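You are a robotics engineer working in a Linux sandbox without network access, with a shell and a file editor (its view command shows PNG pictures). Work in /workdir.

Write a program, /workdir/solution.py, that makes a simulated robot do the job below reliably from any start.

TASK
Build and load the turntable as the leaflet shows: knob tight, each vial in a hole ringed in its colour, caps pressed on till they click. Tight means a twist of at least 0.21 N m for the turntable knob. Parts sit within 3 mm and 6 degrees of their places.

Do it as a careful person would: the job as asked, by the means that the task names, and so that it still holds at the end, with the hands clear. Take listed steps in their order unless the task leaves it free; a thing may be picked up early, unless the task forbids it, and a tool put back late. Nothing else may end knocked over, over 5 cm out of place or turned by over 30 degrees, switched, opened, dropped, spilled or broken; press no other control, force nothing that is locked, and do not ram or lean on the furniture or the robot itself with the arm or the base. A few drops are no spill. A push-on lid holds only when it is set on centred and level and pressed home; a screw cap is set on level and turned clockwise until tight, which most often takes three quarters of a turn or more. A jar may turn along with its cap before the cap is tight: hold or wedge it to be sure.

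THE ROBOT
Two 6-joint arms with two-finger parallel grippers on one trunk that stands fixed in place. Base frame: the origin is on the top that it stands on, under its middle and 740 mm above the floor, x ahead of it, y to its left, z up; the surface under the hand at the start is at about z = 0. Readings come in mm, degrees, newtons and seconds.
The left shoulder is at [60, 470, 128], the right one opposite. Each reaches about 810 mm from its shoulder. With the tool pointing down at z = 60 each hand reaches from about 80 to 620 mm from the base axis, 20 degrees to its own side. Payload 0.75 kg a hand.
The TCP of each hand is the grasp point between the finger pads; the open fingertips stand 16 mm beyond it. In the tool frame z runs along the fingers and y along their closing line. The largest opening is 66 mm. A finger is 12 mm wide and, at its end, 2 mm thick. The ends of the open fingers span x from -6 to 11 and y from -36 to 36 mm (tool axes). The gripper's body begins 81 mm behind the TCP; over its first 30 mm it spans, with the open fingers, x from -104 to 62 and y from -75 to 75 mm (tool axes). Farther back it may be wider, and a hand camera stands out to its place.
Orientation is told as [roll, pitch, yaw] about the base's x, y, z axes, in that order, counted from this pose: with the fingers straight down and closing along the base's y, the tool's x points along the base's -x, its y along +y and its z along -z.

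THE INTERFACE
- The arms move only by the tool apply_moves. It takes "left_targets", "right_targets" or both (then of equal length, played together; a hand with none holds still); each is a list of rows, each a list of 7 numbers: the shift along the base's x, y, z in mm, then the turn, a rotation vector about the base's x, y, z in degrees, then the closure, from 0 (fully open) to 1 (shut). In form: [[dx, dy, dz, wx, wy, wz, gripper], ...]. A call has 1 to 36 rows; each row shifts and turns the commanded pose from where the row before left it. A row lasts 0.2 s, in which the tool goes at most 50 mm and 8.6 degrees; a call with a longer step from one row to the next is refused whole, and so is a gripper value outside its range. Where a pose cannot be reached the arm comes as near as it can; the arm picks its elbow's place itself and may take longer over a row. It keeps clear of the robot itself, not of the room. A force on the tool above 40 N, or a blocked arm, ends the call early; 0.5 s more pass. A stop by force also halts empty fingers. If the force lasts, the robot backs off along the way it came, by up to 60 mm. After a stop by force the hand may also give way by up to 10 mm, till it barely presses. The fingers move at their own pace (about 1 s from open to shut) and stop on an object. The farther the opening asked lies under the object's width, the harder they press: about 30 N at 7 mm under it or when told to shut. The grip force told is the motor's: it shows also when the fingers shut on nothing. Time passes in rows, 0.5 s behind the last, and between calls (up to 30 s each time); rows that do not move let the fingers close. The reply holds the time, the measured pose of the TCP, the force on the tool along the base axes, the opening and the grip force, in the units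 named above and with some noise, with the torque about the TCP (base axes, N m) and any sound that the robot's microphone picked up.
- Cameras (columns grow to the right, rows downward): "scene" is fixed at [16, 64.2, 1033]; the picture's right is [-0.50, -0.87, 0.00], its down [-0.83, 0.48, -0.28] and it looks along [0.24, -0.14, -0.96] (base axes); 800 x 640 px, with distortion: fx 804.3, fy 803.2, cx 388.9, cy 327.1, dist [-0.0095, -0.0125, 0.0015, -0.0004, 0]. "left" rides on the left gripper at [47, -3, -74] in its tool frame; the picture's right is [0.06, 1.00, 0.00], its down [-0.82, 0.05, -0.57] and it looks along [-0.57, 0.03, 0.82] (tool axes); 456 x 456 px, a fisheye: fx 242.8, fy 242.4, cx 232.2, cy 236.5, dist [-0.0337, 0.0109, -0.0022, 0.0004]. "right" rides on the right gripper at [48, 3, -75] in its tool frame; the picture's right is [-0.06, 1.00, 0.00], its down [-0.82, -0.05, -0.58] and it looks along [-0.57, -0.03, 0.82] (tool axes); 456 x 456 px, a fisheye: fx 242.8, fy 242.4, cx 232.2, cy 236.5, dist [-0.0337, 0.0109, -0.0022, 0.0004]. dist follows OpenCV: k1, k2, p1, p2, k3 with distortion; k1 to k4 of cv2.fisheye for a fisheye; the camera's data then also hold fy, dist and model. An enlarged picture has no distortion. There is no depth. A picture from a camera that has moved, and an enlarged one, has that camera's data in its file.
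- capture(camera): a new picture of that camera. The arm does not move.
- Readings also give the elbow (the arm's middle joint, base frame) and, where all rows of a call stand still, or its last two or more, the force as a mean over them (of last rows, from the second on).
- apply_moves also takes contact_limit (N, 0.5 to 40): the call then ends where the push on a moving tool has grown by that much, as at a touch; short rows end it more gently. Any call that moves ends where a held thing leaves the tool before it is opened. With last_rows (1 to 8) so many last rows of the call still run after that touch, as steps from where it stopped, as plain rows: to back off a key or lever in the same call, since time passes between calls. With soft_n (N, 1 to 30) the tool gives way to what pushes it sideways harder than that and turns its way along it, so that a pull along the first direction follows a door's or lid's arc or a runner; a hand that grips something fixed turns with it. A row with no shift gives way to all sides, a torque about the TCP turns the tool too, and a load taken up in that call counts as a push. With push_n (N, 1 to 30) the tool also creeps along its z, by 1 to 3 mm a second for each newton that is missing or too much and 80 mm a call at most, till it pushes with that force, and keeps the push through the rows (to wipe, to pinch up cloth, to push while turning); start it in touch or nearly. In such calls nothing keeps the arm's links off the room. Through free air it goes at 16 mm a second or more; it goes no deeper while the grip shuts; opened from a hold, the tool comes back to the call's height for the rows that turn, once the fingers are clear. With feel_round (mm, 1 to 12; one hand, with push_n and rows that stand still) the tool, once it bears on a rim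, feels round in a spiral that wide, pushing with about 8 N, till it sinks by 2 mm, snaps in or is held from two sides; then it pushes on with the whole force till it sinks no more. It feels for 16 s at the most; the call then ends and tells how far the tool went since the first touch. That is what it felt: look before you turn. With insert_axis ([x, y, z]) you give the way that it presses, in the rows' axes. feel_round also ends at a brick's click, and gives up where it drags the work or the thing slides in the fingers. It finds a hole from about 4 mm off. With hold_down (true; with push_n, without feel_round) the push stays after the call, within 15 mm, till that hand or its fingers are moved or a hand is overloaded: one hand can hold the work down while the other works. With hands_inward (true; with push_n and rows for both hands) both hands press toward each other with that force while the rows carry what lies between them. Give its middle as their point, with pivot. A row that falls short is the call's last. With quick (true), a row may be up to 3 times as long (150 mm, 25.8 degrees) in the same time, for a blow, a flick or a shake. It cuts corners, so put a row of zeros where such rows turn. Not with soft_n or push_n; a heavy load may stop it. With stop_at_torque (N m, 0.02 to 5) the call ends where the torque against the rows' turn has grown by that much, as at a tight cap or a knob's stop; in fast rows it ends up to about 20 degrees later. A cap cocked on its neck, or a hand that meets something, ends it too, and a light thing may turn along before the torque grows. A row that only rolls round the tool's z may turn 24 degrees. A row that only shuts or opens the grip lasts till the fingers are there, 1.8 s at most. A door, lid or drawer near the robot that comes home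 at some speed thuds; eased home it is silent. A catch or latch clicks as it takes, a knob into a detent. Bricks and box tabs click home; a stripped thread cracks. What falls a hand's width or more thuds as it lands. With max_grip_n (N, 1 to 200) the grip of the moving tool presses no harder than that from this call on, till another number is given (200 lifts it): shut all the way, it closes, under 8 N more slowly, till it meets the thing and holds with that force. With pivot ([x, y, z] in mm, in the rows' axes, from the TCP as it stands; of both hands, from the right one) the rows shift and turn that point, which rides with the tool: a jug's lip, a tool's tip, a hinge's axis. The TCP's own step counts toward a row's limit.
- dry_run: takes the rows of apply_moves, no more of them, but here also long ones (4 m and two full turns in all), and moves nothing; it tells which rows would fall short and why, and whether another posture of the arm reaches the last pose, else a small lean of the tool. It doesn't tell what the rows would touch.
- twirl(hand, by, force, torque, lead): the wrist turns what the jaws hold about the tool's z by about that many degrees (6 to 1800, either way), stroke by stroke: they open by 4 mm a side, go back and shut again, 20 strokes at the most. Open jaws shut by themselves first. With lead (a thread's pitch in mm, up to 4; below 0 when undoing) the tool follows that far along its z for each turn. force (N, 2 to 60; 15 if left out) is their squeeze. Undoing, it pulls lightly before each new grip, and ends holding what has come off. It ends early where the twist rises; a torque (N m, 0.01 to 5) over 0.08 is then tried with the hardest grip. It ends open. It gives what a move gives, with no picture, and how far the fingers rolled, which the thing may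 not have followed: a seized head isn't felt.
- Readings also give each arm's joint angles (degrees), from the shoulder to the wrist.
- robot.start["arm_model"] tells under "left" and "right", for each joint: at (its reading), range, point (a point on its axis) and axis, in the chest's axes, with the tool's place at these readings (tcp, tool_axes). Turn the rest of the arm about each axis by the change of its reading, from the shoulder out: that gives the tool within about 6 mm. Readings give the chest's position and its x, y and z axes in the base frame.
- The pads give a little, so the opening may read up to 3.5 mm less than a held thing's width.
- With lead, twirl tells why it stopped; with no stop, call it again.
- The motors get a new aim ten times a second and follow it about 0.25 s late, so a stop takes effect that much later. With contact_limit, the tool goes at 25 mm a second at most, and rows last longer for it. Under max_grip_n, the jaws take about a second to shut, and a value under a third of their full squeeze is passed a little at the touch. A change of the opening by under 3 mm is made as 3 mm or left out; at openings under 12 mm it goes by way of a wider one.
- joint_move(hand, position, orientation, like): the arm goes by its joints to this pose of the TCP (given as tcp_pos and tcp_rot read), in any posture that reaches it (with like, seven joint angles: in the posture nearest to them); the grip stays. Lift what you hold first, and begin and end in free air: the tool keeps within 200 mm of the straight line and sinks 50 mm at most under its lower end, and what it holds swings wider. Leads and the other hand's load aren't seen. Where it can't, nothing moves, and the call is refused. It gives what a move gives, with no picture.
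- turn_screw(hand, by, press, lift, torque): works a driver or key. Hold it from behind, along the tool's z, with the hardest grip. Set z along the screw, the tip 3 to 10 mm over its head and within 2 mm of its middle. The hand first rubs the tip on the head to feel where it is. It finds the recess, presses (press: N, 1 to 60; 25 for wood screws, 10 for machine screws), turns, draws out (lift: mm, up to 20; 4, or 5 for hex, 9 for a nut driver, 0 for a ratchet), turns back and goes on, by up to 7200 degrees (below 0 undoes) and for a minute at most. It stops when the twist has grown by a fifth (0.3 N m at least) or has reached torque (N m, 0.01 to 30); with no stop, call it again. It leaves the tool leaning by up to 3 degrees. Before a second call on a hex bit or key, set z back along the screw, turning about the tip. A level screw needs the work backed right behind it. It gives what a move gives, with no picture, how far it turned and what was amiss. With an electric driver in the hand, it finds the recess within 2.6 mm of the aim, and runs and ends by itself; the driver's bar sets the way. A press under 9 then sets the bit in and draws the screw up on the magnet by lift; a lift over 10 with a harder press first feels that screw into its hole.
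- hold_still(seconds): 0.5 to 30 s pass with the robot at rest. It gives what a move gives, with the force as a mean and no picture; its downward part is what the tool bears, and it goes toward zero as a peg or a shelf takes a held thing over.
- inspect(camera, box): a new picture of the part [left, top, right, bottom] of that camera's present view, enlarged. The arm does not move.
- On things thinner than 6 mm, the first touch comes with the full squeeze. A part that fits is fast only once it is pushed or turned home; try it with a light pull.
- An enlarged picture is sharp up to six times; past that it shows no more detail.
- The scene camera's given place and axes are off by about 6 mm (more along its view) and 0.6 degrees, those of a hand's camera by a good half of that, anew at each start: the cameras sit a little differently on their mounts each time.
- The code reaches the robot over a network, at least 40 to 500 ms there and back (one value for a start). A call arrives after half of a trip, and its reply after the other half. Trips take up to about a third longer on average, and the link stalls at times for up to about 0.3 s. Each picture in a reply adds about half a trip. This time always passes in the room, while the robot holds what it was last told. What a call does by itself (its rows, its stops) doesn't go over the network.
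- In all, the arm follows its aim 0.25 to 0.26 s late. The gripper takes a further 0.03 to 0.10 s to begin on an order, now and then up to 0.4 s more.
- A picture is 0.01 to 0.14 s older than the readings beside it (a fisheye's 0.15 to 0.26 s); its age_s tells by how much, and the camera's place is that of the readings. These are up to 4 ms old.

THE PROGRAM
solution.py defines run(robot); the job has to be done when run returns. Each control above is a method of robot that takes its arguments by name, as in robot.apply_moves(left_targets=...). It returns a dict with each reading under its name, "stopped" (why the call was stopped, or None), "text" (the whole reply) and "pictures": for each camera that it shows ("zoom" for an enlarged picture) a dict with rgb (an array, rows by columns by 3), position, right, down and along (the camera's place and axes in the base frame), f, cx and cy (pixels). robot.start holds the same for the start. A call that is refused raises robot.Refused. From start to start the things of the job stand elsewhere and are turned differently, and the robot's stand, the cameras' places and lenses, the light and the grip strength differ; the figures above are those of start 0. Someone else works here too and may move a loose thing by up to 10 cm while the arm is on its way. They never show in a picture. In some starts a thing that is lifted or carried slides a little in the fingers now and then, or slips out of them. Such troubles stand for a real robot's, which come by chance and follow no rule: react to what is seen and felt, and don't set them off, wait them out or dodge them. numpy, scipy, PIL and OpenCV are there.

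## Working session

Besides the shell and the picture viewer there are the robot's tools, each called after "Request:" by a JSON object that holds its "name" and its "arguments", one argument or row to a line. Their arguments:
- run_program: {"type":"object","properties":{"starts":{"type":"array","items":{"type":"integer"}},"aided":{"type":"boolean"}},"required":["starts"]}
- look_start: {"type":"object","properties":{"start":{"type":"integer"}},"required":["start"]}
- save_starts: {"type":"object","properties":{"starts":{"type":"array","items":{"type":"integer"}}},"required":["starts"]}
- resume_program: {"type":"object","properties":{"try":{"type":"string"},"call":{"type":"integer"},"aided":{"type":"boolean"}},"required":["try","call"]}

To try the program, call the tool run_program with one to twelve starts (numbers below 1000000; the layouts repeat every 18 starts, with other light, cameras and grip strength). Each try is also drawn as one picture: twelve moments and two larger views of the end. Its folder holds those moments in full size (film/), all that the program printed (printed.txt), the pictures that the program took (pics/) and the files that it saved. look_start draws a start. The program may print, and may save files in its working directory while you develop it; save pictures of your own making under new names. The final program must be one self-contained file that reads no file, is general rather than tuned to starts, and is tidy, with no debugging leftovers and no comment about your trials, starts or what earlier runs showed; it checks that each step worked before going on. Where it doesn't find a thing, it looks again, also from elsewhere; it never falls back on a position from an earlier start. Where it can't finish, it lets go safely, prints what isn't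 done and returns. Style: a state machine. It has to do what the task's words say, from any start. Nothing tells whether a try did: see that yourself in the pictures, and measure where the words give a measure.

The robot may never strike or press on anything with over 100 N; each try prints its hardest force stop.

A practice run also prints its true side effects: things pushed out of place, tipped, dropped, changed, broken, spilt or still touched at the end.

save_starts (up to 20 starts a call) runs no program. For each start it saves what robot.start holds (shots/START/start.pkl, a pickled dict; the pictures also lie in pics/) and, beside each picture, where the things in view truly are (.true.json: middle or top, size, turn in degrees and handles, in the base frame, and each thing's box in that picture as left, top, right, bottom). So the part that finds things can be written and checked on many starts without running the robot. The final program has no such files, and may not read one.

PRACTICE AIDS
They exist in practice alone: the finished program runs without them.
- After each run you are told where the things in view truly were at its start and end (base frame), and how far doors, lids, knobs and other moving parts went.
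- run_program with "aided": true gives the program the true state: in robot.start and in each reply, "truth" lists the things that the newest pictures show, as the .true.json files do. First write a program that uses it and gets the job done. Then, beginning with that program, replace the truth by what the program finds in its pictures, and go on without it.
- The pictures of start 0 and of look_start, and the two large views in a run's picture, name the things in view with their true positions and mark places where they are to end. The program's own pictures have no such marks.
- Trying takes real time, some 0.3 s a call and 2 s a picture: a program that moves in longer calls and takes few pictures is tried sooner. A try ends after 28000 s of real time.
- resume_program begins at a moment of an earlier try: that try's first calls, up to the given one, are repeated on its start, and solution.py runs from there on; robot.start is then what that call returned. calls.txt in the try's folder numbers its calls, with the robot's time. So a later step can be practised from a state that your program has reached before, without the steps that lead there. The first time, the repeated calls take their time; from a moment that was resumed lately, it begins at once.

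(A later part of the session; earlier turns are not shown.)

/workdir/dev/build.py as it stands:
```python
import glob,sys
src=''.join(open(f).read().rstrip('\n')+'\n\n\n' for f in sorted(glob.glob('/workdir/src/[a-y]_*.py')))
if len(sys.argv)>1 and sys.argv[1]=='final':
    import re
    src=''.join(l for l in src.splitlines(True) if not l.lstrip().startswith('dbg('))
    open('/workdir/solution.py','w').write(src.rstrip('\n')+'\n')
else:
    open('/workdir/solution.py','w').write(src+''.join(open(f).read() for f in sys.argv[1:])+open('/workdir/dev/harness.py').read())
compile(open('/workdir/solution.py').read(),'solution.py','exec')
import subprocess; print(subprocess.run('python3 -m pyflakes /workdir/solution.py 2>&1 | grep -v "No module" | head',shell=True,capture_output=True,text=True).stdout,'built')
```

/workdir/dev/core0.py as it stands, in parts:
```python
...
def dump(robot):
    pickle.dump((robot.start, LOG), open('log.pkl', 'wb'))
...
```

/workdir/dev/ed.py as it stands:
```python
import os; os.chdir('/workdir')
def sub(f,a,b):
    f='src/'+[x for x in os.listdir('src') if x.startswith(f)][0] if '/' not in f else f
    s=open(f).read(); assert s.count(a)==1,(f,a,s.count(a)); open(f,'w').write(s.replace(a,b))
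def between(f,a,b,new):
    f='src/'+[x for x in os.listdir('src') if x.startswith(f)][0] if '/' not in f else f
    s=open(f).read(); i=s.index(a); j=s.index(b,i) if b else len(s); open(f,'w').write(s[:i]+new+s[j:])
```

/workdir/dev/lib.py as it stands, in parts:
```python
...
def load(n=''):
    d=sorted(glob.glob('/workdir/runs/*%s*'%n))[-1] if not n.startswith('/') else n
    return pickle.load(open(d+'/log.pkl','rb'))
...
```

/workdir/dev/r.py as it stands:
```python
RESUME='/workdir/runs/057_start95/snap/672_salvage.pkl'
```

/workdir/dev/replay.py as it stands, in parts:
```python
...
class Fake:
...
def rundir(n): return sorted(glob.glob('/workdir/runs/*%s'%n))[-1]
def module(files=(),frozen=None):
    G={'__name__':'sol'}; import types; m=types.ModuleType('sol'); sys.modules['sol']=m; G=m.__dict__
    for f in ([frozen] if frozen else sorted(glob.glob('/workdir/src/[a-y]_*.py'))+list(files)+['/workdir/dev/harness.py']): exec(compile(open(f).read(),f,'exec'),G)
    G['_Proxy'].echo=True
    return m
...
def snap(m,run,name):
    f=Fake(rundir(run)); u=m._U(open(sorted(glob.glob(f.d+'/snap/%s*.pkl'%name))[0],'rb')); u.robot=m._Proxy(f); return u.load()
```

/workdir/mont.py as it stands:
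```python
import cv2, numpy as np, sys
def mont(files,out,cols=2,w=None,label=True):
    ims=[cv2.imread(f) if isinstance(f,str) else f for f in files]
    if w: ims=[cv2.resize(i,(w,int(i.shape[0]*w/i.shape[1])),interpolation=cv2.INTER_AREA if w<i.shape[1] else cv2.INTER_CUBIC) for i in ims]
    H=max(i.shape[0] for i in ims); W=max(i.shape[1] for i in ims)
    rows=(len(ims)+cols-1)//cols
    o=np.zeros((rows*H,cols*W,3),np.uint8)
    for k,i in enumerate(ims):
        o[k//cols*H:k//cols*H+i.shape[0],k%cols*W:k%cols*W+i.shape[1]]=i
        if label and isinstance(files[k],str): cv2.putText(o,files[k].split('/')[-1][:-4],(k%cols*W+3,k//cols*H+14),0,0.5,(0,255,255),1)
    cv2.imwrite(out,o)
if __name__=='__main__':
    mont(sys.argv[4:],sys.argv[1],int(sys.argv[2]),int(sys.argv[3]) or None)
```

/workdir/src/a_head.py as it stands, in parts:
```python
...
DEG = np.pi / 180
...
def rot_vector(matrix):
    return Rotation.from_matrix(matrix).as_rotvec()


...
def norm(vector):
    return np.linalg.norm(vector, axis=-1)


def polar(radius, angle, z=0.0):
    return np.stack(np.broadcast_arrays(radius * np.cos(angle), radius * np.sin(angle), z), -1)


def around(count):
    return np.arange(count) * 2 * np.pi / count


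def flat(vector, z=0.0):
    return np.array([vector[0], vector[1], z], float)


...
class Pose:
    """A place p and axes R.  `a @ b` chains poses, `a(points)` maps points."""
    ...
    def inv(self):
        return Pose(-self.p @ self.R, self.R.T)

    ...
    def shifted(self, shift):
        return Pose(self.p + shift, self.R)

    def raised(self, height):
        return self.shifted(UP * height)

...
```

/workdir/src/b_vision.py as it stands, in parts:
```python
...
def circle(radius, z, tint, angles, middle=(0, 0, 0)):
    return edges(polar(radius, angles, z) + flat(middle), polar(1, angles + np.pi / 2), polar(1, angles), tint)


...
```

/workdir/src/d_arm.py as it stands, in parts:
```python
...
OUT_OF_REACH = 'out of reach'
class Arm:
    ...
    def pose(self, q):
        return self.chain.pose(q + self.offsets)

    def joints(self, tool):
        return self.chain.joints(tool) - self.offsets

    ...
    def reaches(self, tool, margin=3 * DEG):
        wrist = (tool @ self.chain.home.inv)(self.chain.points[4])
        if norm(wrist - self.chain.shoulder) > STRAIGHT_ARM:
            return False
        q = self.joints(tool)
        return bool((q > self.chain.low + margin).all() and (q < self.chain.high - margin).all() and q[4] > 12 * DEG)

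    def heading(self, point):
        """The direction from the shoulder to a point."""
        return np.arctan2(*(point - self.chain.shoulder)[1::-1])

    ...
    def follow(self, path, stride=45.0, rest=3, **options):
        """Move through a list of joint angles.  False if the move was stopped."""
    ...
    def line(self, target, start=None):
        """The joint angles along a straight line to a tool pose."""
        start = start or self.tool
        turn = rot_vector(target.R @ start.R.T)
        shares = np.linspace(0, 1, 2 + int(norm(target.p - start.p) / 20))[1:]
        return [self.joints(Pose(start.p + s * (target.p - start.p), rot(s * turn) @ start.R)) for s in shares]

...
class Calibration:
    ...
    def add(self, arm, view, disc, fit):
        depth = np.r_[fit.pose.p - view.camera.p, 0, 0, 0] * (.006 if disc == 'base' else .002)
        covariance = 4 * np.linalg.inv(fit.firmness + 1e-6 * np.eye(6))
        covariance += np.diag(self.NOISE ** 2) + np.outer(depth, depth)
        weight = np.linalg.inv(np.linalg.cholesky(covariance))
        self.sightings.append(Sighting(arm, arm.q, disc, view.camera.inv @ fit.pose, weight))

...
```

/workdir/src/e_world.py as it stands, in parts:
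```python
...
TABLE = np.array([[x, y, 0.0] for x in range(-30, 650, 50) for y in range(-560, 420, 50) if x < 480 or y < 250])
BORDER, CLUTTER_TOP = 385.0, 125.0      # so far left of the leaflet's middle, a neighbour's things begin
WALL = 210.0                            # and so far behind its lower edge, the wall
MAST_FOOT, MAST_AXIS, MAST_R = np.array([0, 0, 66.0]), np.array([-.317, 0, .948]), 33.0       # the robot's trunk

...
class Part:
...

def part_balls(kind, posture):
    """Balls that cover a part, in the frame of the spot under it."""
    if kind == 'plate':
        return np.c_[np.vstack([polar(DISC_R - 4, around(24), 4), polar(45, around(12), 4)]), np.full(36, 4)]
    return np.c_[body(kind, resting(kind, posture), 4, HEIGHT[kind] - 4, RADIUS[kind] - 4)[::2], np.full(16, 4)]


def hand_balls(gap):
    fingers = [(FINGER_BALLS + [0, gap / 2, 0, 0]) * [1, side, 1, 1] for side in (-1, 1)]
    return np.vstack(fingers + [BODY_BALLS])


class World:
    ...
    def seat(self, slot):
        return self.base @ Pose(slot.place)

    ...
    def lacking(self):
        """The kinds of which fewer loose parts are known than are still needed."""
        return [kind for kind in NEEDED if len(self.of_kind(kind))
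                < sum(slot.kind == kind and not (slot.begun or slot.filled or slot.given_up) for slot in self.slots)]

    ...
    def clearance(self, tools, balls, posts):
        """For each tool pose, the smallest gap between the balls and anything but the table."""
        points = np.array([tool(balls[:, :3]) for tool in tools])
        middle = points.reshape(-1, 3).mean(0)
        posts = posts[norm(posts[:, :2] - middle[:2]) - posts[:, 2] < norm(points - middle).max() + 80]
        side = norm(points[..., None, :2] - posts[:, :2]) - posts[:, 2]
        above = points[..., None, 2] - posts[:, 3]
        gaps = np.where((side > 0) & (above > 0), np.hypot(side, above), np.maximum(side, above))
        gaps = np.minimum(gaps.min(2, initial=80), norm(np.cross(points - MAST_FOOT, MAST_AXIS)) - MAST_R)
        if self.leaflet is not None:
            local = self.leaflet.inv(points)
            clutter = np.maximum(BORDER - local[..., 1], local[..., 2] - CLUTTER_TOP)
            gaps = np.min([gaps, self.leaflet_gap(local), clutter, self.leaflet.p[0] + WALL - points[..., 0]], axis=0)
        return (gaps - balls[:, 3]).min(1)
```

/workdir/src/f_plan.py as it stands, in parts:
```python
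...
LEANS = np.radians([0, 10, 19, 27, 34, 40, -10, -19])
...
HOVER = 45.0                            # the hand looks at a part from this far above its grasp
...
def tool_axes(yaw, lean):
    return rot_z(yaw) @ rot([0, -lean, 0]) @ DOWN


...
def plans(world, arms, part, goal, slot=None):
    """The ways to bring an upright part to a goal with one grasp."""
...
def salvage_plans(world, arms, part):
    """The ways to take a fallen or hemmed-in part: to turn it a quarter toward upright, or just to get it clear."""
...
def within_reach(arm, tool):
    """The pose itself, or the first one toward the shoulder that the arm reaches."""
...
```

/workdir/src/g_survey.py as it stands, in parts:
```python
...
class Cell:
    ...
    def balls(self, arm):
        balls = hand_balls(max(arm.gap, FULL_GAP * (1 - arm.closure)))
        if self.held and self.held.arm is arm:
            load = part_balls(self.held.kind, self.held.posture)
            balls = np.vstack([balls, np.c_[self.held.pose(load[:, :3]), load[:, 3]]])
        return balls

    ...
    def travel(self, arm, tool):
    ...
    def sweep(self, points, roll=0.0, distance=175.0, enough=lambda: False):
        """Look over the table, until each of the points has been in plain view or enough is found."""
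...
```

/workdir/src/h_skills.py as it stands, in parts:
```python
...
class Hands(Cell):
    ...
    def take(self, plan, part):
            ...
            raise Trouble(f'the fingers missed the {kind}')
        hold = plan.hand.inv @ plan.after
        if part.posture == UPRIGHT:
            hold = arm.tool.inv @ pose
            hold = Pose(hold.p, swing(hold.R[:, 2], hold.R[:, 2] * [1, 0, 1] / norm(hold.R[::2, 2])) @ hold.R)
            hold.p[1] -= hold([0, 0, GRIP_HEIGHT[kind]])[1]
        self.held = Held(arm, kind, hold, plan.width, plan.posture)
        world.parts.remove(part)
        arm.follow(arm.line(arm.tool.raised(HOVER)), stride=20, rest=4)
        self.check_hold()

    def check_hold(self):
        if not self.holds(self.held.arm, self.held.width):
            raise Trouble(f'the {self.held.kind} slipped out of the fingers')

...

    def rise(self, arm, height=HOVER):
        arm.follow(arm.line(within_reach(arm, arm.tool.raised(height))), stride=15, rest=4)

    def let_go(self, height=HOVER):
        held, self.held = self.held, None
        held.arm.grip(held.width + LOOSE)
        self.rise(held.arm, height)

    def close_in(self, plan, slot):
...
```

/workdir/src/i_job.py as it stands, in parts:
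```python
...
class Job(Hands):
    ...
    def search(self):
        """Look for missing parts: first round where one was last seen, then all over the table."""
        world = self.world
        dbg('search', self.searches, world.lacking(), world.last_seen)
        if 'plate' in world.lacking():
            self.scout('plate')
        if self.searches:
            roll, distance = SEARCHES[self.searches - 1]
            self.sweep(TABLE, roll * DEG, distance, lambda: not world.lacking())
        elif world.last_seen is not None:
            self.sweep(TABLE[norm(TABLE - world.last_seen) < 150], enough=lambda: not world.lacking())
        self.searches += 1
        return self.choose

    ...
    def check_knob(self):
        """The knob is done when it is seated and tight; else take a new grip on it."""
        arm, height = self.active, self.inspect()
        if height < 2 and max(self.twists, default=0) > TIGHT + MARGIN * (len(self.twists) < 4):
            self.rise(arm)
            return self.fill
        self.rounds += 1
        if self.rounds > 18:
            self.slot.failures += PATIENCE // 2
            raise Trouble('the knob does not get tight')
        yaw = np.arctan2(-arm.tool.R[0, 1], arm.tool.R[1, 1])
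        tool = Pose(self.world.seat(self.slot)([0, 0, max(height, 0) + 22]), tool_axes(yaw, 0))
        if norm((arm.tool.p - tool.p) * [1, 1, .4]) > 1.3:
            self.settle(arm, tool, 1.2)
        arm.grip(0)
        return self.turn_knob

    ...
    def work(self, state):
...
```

```bash
cd /workdir; ls runs/060_start111/snap | awk -F_ '$1>120 && $1<130'; cat > dev/x1.py <<'E'

def resumed(job,name):
    rng=np.random.default_rng(1); out=[]
    for arm in job.arms:
        s=np.sign(arm.chain.shoulder[1])
        job.travel(arm,Pose([130,s*230,170],tool_axes(arm.heading(np.array([130,s*230,0.])),0)))
        n=0
        while n<260:
            p=polar(rng.uniform(45,190),s*rng.uniform(-.3,2.0),rng.choice([15,15,40,70,120,180]))
            tool=Pose(p,tool_axes(arm.heading(p)+rng.uniform(-2.5,2.5),rng.choice(LEANS)))
            gap=rng.choice([66.])
            b=hand_balls(gap); pts=tool(b[:,:3])
            c=(norm(np.cross(pts-MAST_FOOT,MAST_AXIS))-MAST_R-b[:,3]).min()
            c=min(c,job.world.clearance([tool],b,np.array([[0,0,44,70.]]))[0])
            if not arm.reaches(tool) or not -15<c<45: continue
            t=arm.chain.pose(arm.joints(tool)); a=arm.reading
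            r=job.robot.dry_run(**{arm.side+'_targets':[[*map(float,np.r_[t.p-a.p,rot_vector(t.R@a.R.T)/DEG]),0.0]]})
            out.append((arm.side,t.p,t.R,c,r['text'],arm.joints(tool))); n+=1
    _pk.dump(out,open('guard.pkl','wb'))
    for o in out[:6]: print(round(o[3],1),o[4][:300])
E
echo "RESUME='/workdir/runs/060_start111/snap/122_choose.pkl'" > dev/r.py; python3 dev/build.py dev/r.py dev/x1.py
```

```text
122_choose.pkl
122_fetch.pkl
122_fill.pkl
126_recover.pkl
128_choose.pkl
128_fetch.pkl
 built
```

Request:
{"name": "resume_program", "arguments": {
  "try": "runs/060_start111",
  "call": 122
}}

```text
start 111: the program ran to its end; ended at 510 s after 523 calls; force stops 0; side effects: none; picture: runs/061_start111/film.png
truly, at the start (base frame, mm): turntable base middle [281.0, -23.0, 35.0], turned -88.0 degrees; brass spacer middle [222.0, 181.0, 8.0], turned -58.0 degrees; brass spacer middle [-13.0, 128.0, 8.0], turned 43.0 degrees; brass spacer middle [269.0, 99.0, 8.0], turned 136.0 degrees; hole plate middle [352.0, 225.0, 9.0], turned 7.0 degrees; blue banded vial middle [233.0, -186.0, 23.0], turned 134.0 degrees; orange banded vial middle [154.0, 149.0, 23.0], turned -12.0 degrees; green banded vial middle [93.0, -155.0, 23.0], turned -8.0 degrees; orange banded vial middle [366.0, -326.0, 23.0], turned 25.0 degrees; green banded vial middle [418.0, -90.0, 23.0], turned -116.0 degrees; blue banded vial middle [142.0, -138.0, 23.0], turned 133.0 degrees; turntable knob middle [95.0, 284.0, 8.0], turned 117.0 degrees; snap cap middle [544.0, -183.0, 6.0], turned 23.0 degrees; snap cap middle [416.0, 14.0, 6.0], turned -166.0 degrees; snap cap middle [312.0, -321.0, 6.0], turned 160.0 degrees; snap cap middle [50.0, -104.0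, 6.0], turned 61.0 degrees
truly, at the end (base frame, mm): turntable base middle [281.0, -23.0, 35.0], turned -88.0 degrees; brass spacer middle [315.0, -22.0, 32.0], turned 4.0 degrees; brass spacer middle [-13.0, 128.0, 8.0], turned 43.0 degrees; brass spacer middle [270.0, -56.0, 32.0], turned 98.0 degrees; hole plate middle [352.0, 225.0, 9.0], turned 7.0 degrees; blue banded vial middle [233.0, -186.0, 23.0], turned 134.0 degrees; orange banded vial middle [154.0, 149.0, 23.0], turned -12.0 degrees; green banded vial middle [93.0, -155.0, 23.0], turned -8.0 degrees; orange banded vial middle [366.0, -326.0, 23.0], turned 25.0 degrees; green banded vial middle [418.0, -90.0, 23.0], turned -116.0 degrees; blue banded vial middle [142.0, -138.0, 23.0], turned 133.0 degrees; turntable knob middle [95.0, 284.0, 8.0], turned 117.0 degrees; snap cap middle [544.0, -183.0, 6.0], turned 23.0 degrees; snap cap middle [416.0, 14.0, 6.0], turned -166.0 degrees; snap cap middle [312.0, -321.0, 6.0], turned 160.0 degrees; snap cap middle [50.0, -104.0, 6.0], turned 61.0 degrees
1.4 every row is in reach
-6.9 left hand would fall short: row 1 (row 1: the arm would meet the robot's body; short by 3.0 mm and 1.0 degrees; another posture of the arm reaches the last pose)
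38.0 every row is in reach
-3.6 every row is in reach
12.4 every row is in reach
32.7 every row is in reach
calls 523 real 97
```

```bash
cd /workdir/dev; cat > t66.py <<'E'
from replay import *
import re
m=module(); np.set_printoptions(precision=1,suppress=True,linewidth=200)
G=pickle.load(open('../runs/061_start111/guard.pkl','rb'))
c=np.array([g[3] for g in G]); bad=np.array(['body' in g[4] for g in G]); other=np.array(['fall short' in g[4] and 'body' not in g[4] for g in G])
for lo in range(-15,45,5):
    k=(c>=lo)&(c<lo+5); print(lo,k.sum(),bad[k].sum(),other[k].sum())
b=m.hand_balls(66.)
for g in sorted(G,key=lambda g:-g[3]):
    if 'body' in g[4] and g[3]>2:
        tool=m.Pose(g[1],g[2]); pts=tool(b[:,:3]); d=m.norm(np.cross(pts-m.MAST_FOOT,m.MAST_AXIS))-m.MAST_R-b[:,3]
        foot=m.MAST_FOOT+m.MAST_AXIS*((tool([0,0,-110])-m.MAST_FOOT)@m.MAST_AXIS)
        print(g[0],g[1],round(g[3],1),'ball',b[d.argmin()],'mast in tool',tool.inv(foot),re.search(r'short by [\d.]+',g[4])[0],g[5]/m.DEG)
f=Fake(rundir('060_start111'))
for n in (134,145,147,152):
    r=f.log[n-1][2]; tool=m.Pose(r['left_tcp_pos'],m.Rotation.from_euler('xyz',r['left_tcp_rot'],degrees=True).as_matrix()@m.DOWN)
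    pts=tool(b[:,:3]); d=m.norm(np.cross(pts-m.MAST_FOOT,m.MAST_AXIS))-m.MAST_R-b[:,3]; print(n,d.min(),b[d.argmin()])
j=snap(m,'060_start111','153'); print(np.degrees(j.arms[0].offsets), j.arms[0].tool.p, j.arms[0].reading.p)
E
python3 t66.py | cut -c1-220
```

```text
-15 24 19 0
-10 23 12 0
-5 19 10 0
0 29 5 0
5 26 3 0
10 22 0 0
15 28 0 0
20 32 0 0
25 20 0 0
30 21 0 0
35 276 0 0
40 0 0 0
right [112.0  29.0  16.3] 8.5 ball [-16.0  62.0 -95.0  17.0] mast in tool [ -0.6 113.0 -70.0] short by 8.0 [ 83.6  23.3 105.5   2.8  23.1  -7.2]
right [  16.1 -106.4   12.7] 5.7 ball [-16.0 -62.0 -95.0  17.0] mast in tool [ -19.3 -110.2  -71.1] short by 6.0 [  84.1   20.8  109.7   27.1   62.7 -131.5]
right [ 50.9 -92.1  13.0] 5.6 ball [ 16.0  62.0 -95.0  17.0] mast in tool [ 15.0 110.4 -72.0] short by 6.0 [ 84.1  23.0 103.4  15.3  65.8  39.5]
right [  17.7 -107.7   13.9] 4.3 ball [-16.0  62.0 -95.0  17.0] mast in tool [ -5.7 112.4 -92.0] short by 5.0 [ 91.8  16.0 113.1  11.0  54.1  58.4]
right [ 41.3 -72.4  15.0] 3.9 ball [-13.0  43.0 -38.0  10.0] mast in tool [-73.4  82.3 -60.9] short by 13.0 [101.3  11.4 125.2 -39.8  27.6  73.6]
right [ -37.7 -107.1   13.6] 3.4 ball [-16.0 -62.0 -95.0  17.0] mast in tool [ -64.3  -69.7 -128.2] short by 75.0 [106.4  20.9 105.1  -2.7  62.6 -13.5]
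134 12.255076189041034 [ -82.0    0.0 -118.0   30.0]
145 9.989824305760525 [  7.0 -34.0  15.0   1.2]
147 11.40964353522985 [  7.0 -34.0  15.0   1.2]
152 10.327254075249673 [  7.0 -34.0  15.0   1.2]
[-0.5 -0.0  0.4  1.3 -0.0  3.0] [20.8 76.4 29.6] [19.7 74.9 30.6]
```

```bash
cd /workdir/dev; cat > t67.py <<'E'
from replay import *
m=module(); np.set_printoptions(precision=1,suppress=True,linewidth=200)
G=pickle.load(open('../runs/061_start111/guard.pkl','rb'))
T=[(m.Pose(g[1],g[2]),'body' in g[4],66.) for g in G]
f=Fake(rundir('060_start111'))
for n in (134,136,147,152,153):
    r=f.log[n-1][2]; T.append((m.Pose(r['left_tcp_pos'],m.Rotation.from_euler('xyz',r['left_tcp_rot'],degrees=True).as_matrix()@m.DOWN),True,r['left_finger_gap']))
A=[]
for tool,bad,gap in T:
    b=m.hand_balls(gap); pts=tool(b[:,:3]); t=np.maximum(0,(pts-m.MAST_FOOT)@m.MAST_AXIS)
    d=m.norm(pts-m.MAST_FOOT-t[:,None]*m.MAST_AXIS)-b[:,3]
    side=m.norm(pts[:,:2])-44; ab=pts[:,2]-70; g=np.where((side>0)&(ab>0),np.hypot(side,ab),np.maximum(side,ab))-b[:,3]
    A.append((d[24:].min(),d[:24].min(),g[24:].min(),g[:24].min(),bad))
A=np.array(A); bad=A[:,4]>0
print(A[-5:])
for R in (33,38,42,46,50):
  for F in (0,4,8,12):
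    for Ff in (0,5):
      c=np.min([A[:,0]-R,A[:,1]-R,A[:,2]-F,A[:,3]-Ff],0); print(R,F,Ff,'missed',(bad&(c>1)).sum(),'lost',(~bad&(c<1)).sum(),end=' | ')
  print()
E
python3 t67.py | cut -c1-260
```

```text
[[45.3 53.1 79.4  9.7  1.0]
 [44.4 52.5 76.6  9.1  1.0]
 [50.7 54.6 32.4 10.5  1.0]
 [50.8 56.9 40.4 12.7  1.0]
 [50.8 57.0 41.8 12.8  1.0]]
33 0 0 missed 9 lost 34 | 33 0 5 missed 8 lost 40 | 33 4 0 missed 9 lost 35 | 33 4 5 missed 8 lost 41 | 33 8 0 missed 8 lost 36 | 33 8 5 missed 7 lost 42 | 33 12 0 missed 7 lost 38 | 33 12 5 missed 6 lost 44 | 
38 0 0 missed 7 lost 58 | 38 0 5 missed 6 lost 62 | 38 4 0 missed 7 lost 58 | 38 4 5 missed 6 lost 62 | 38 8 0 missed 6 lost 59 | 38 8 5 missed 5 lost 63 | 38 12 0 missed 6 lost 61 | 38 12 5 missed 5 lost 65 | 
42 0 0 missed 6 lost 76 | 42 0 5 missed 5 lost 79 | 42 4 0 missed 6 lost 76 | 42 4 5 missed 5 lost 79 | 42 8 0 missed 6 lost 76 | 42 8 5 missed 5 lost 79 | 42 12 0 missed 6 lost 77 | 42 12 5 missed 5 lost 80 | 
46 0 0 missed 4 lost 89 | 46 0 5 missed 3 lost 91 | 46 4 0 missed 4 lost 89 | 46 4 5 missed 3 lost 91 | 46 8 0 missed 4 lost 89 | 46 8 5 missed 3 lost 91 | 46 12 0 missed 4 lost 90 | 46 12 5 missed 3 lost 92 | 
50 0 0 missed 0 lost 114 | 50 0 5 missed 0 lost 114 | 50 4 0 missed 0 lost 114 | 50 4 5 missed 0 lost 114 | 50 8 0 missed 0 lost 114 | 50 8 5 missed 0 lost 114 | 50 12 0 missed 0 lost 115 | 50 12 5 missed 0 lost 115 | 
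```

```bash
cd /workdir/dev; cat > /tmp/e.py <<'E'
from ed import *
sub('e_world',"MAST_FOOT, MAST_AXIS, MAST_R = np.array([0, 0, 66.0]), np.array([-.317, 0, .948]), 33.0       # the robot's trunk",
"MAST_FOOT, MAST_AXIS, MAST_R = np.array([0, 0, 66.0]), np.array([-.317, 0, .948]), 40.0       # the robot's trunk")
sub('e_world',"def part_balls(kind, posture):",'''def from_mast(points):
    """The vectors to points from the nearest places on the trunk's axis."""
    return points - MAST_FOOT - np.maximum(0, (points - MAST_FOOT) @ MAST_AXIS)[..., None] * MAST_AXIS


def part_balls(kind, posture):''')
sub('e_world','''        """For each tool pose, the smallest gap between the balls and anything but the table."""''',
'''        """For each tool pose, the smallest gap between the balls and anything but the table.

        A gap to the trunk counts for less, since the robot keeps its own distance from that.
        """''')
sub('e_world',"gaps = np.minimum(gaps.min(2, initial=80), norm(np.cross(points - MAST_FOOT, MAST_AXIS)) - MAST_R)",
"gaps = np.minimum(gaps.min(2, initial=80), .4 * (norm(from_mast(points)) - MAST_R) + .6 * balls[:, 3])")
sub('h_skills','''    def rise(self, arm, height=HOVER):
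        arm.follow(arm.line(within_reach(arm, arm.tool.raised(height))), stride=15, rest=4)
''','''    def rise(self, arm, height=HOVER):
        """Lift the hand straight up; where the robot will not do that so near its trunk, on a slant away from it."""
        goal, away = arm.tool.raised(height), flat(from_mast(arm.tool([0, 0, -90])))
        for aside in (0, 40, 90):
            arm.follow(arm.line(within_reach(arm, goal.shifted(aside * away / norm(away)))), stride=15, rest=4)
            if not (arm.stopped == OUT_OF_REACH and norm(away) < 200):
                break
''')
sub('h_skills',"        arm.follow(arm.line(arm.tool.raised(HOVER)), stride=20, rest=4)\n        self.check_hold()","        self.rise(arm)\n        self.check_hold()")
E
PYTHONPATH=. python3 /tmp/e.py; cat > t68.py <<'E'
from replay import *
m=module(); np.set_printoptions(precision=1,suppress=True,linewidth=200)
j=snap(m,'060_start111','128_choose'); w=j.world; slot=w.slots[2]; w.parts=[]
for r in (56,70,90,120):
    row=[]
    for a in range(-135,136,30):
        part=m.Part('spacer',m.Pose(m.polar(r,a*m.DEG)))
        ways=m.plans(w,j.arms,part,w.seat(slot),slot) ; tag=''
        if not ways: ways=m.salvage_plans(w,j.arms,part); tag='S'
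        if not ways: row.append('   ----   '); continue
        p=ways[0]; b=m.hand_balls(30)
        d=min((m.norm(m.from_mast((part.pose@p.hand).raised(h)(b[:,:3])))-b[:,3]).min() for h in (0,20,45))
        row.append('%1s%s%3d d%3d'%(tag,p.arm.side[0],round(np.arccos(-p.hand.R[2,2])/m.DEG),d))
    print(r,'|'.join(row))
E
python3 t68.py
```

```text
56    ----   |Sr 40 d 43| r 40 d 48| r 34 d 50| l 34 d 53| l 34 d 53| l 34 d 50| l 40 d 48|Sl 40 d 43|   ----   
70 Sr 40 d 38| r 40 d 55| r 19 d 47| l 34 d 62| l 34 d 66| l 34 d 66| l 34 d 63| l 34 d 54| l 40 d 55|Sl 40 d 38
90  r 19 d 46| r 19 d 58| r 19 d 66| r 19 d 69| r 19 d 71| r 19 d 72| r 19 d 69| r 19 d 60| l 19 d 58| l 19 d 46
120  r 19 d 73| r 10 d 70| r 10 d 84| l  0 d 73| l  0 d 73| r  0 d 73| r  0 d 73| l 10 d 67| l 27 d 69| l 19 d 73
```

```bash
cd /workdir; ls runs/060_start111/snap | awk -F_ '$1>150 && $1<156'; cat > dev/x1.py <<'E'

def resumed(job,name):
    state=getattr(job,name)
    job.world.slots[3].failures=99
    job.work(state)
E
echo "RESUME='/workdir/runs/060_start111/snap/153_recover.pkl'" > dev/r.py; python3 dev/build.py dev/r.py dev/x1.py
```

```text
152_place.pkl
153_recover.pkl
154_put_aside.pkl
155_recover.pkl
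 built
```

Request:
{"name": "resume_program", "arguments": {
  "try": "runs/060_start111",
  "call": 153
}}

```text
start 111: the program ran to its end; ended at 433 s after 40 calls; force stops 0; side effects: none; picture: runs/062_start111/film.png
truly, at the start (base frame, mm): turntable base middle [281.0, -23.0, 35.0], turned -88.0 degrees; brass spacer middle [222.0, 181.0, 8.0], turned -58.0 degrees; brass spacer middle [-13.0, 128.0, 8.0], turned 43.0 degrees; brass spacer middle [269.0, 99.0, 8.0], turned 136.0 degrees; hole plate middle [352.0, 225.0, 9.0], turned 7.0 degrees; blue banded vial middle [233.0, -186.0, 23.0], turned 134.0 degrees; orange banded vial middle [154.0, 149.0, 23.0], turned -12.0 degrees; green banded vial middle [93.0, -155.0, 23.0], turned -8.0 degrees; orange banded vial middle [366.0, -326.0, 23.0], turned 25.0 degrees; green banded vial middle [418.0, -90.0, 23.0], turned -116.0 degrees; blue banded vial middle [142.0, -138.0, 23.0], turned 133.0 degrees; turntable knob middle [95.0, 284.0, 8.0], turned 117.0 degrees; snap cap middle [544.0, -183.0, 6.0], turned 23.0 degrees; snap cap middle [416.0, 14.0, 6.0], turned -166.0 degrees; snap cap middle [312.0, -321.0, 6.0], turned 160.0 degrees; snap cap middle [50.0, -104.0, 6.0], turned 61.0 degrees
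truly, at the end (base frame, mm): turntable base middle [281.0, -23.0, 35.0], turned -88.0 degrees; brass spacer middle [315.0, -22.0, 32.0], turned 4.0 degrees; brass spacer middle [268.0, 8.0, 32.0], turned -39.0 degrees; brass spacer middle [270.0, -56.0, 32.0], turned 98.0 degrees; hole plate middle [352.0, 225.0, 9.0], turned 7.0 degrees; blue banded vial middle [233.0, -186.0, 23.0], turned 134.0 degrees; orange banded vial middle [154.0, 149.0, 23.0], turned -12.0 degrees; green banded vial middle [93.0, -155.0, 23.0], turned -8.0 degrees; orange banded vial middle [366.0, -326.0, 23.0], turned 25.0 degrees; green banded vial middle [418.0, -90.0, 23.0], turned -116.0 degrees; blue banded vial middle [142.0, -138.0, 23.0], turned 133.0 degrees; turntable knob middle [95.0, 284.0, 8.0], turned 117.0 degrees; snap cap middle [544.0, -183.0, 6.0], turned 23.0 degrees; snap cap middle [416.0, 14.0, 6.0], turned -166.0 degrees; snap cap middle [312.0, -321.0, 6.0], turned 160.0 degrees; snap cap middle [50.0, -104.0, 6.0], turned 61.0 degrees
Not done: hole plate, knob, vial in hole 1, vial in hole 2, vial in hole 3, vial in hole 4, vial in hole 5, vial in hole 6, cap in hole 1, cap in hole 2, cap in hole 3, cap in hole 4, cap in hole 5, cap in hole 6
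calls 40 real 47
```

```bash
cd /workdir; python3 dev/build.py; cd dev; cat > t69.py <<'E'
from replay import *
m=module(); np.set_printoptions(precision=0,suppress=True,linewidth=200)
im=np.full((900,1200,3),255,np.uint8)
def px(p): return (int(520-p[1]),int(750-p[0]))
for p in m.TABLE: cv2.circle(im,px(p),1,(150,150,150),-1)
col=dict(spacer=(0,150,200),plate=(0,0,0),knob=(160,160,0),cap=(0,0,255))
seen=set()
for d in sorted(glob.glob('/workdir/runs/0[56]*_start*')):
    s=int(d.split('start')[-1])%18
    fs=sorted(glob.glob(d+'/snap/*_choose.pkl'),key=lambda f:int(os.path.basename(f).split('_')[0]))
    if s in seen or not fs or not os.path.exists(d+'/snap/0_find_discs.pkl'): continue
    seen.add(s); j=snap(m,d.split('/')[-1],os.path.basename(fs[0])[:-4]); w=j.world
    for p in w.parts: cv2.circle(im,px(p.pose.p),82 if p.kind=='plate' and 0 else 5,col.get(p.kind,(0,160,0)),-1)
    cv2.circle(im,px(w.base.p),7,(255,0,255),2)
    cv2.line(im,px(w.leaflet([0,213,0])),px(w.leaflet([0,-213,0])),(200,120,0))
    for a in j.arms: cv2.circle(im,px(a.chain.shoulder),100,(0,0,0))
    print(s,len(w.parts),end='; ')
cv2.circle(im,px([0,0]),44,(0,0,0)); cv2.imwrite('../v/a.png',im)
E
python3 t69.py
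```

```text
 built
10 17; 11 17; 12 17; 3 17; 4 17; 5 17; 6 17; 7 17; 8 17; 9 17; 13 17; 14 17; 15 17; 16 17; 17 17; 0 17; 1 17; 2 17; 
```

View /workdir/v/a.png

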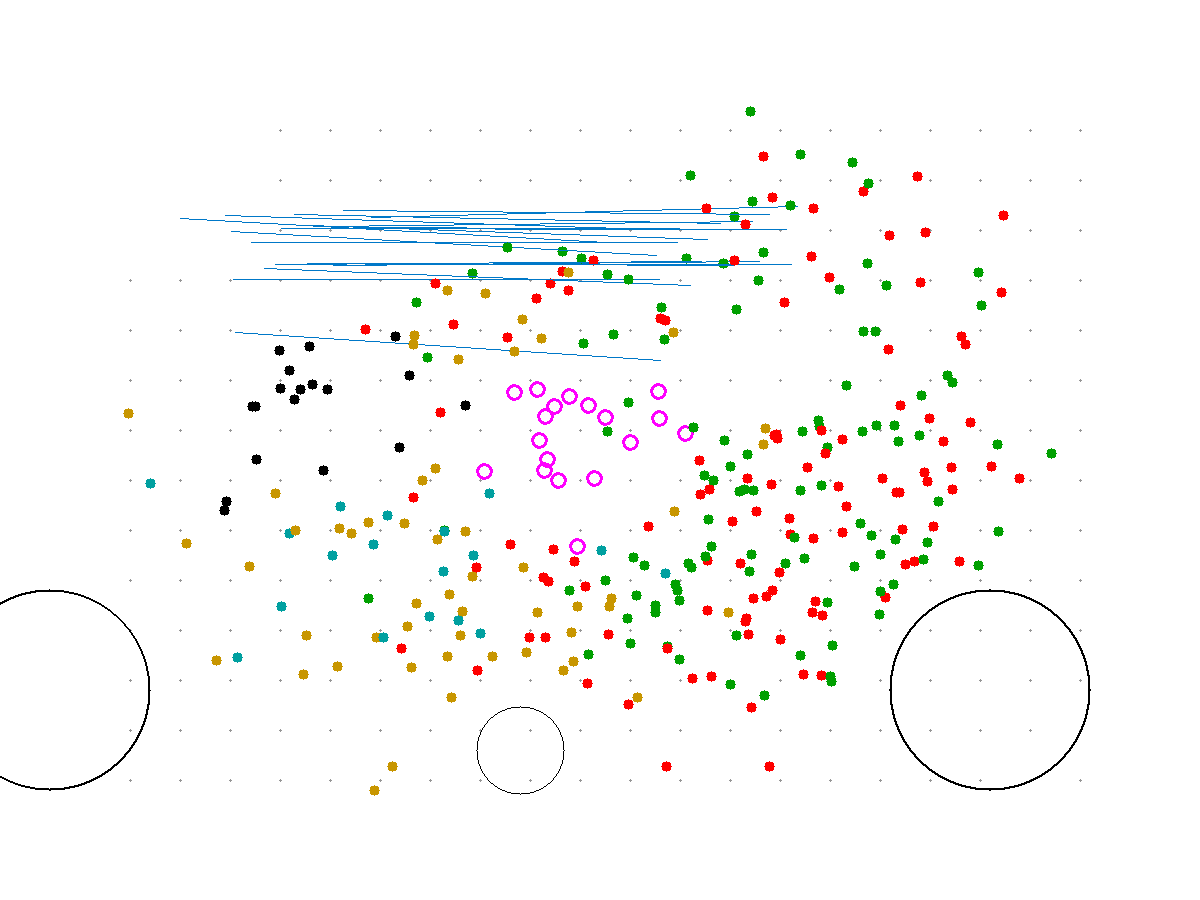

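```bash
cd /workdir/dev; cat > /tmp/e.py <<'E'
from ed import *
sub('i_job',"self.sweep(TABLE[norm(TABLE - world.last_seen) < 150], enough=lambda: not world.lacking())",
"self.sweep(world.last_seen + NEARBY, enough=lambda: not world.lacking())")
sub('e_world',"BORDER, CLUTTER_TOP =","NEARBY = np.vstack([polar(radius, around(count)) for radius, count in ((0, 1), (50, 6), (100, 12), (140, 16))])\nBORDER, CLUTTER_TOP =")
E
PYTHONPATH=. python3 /tmp/e.py; cd ..; python3 dev/build.py; cp src/* bak/src_v8/
```

```text
 built
```

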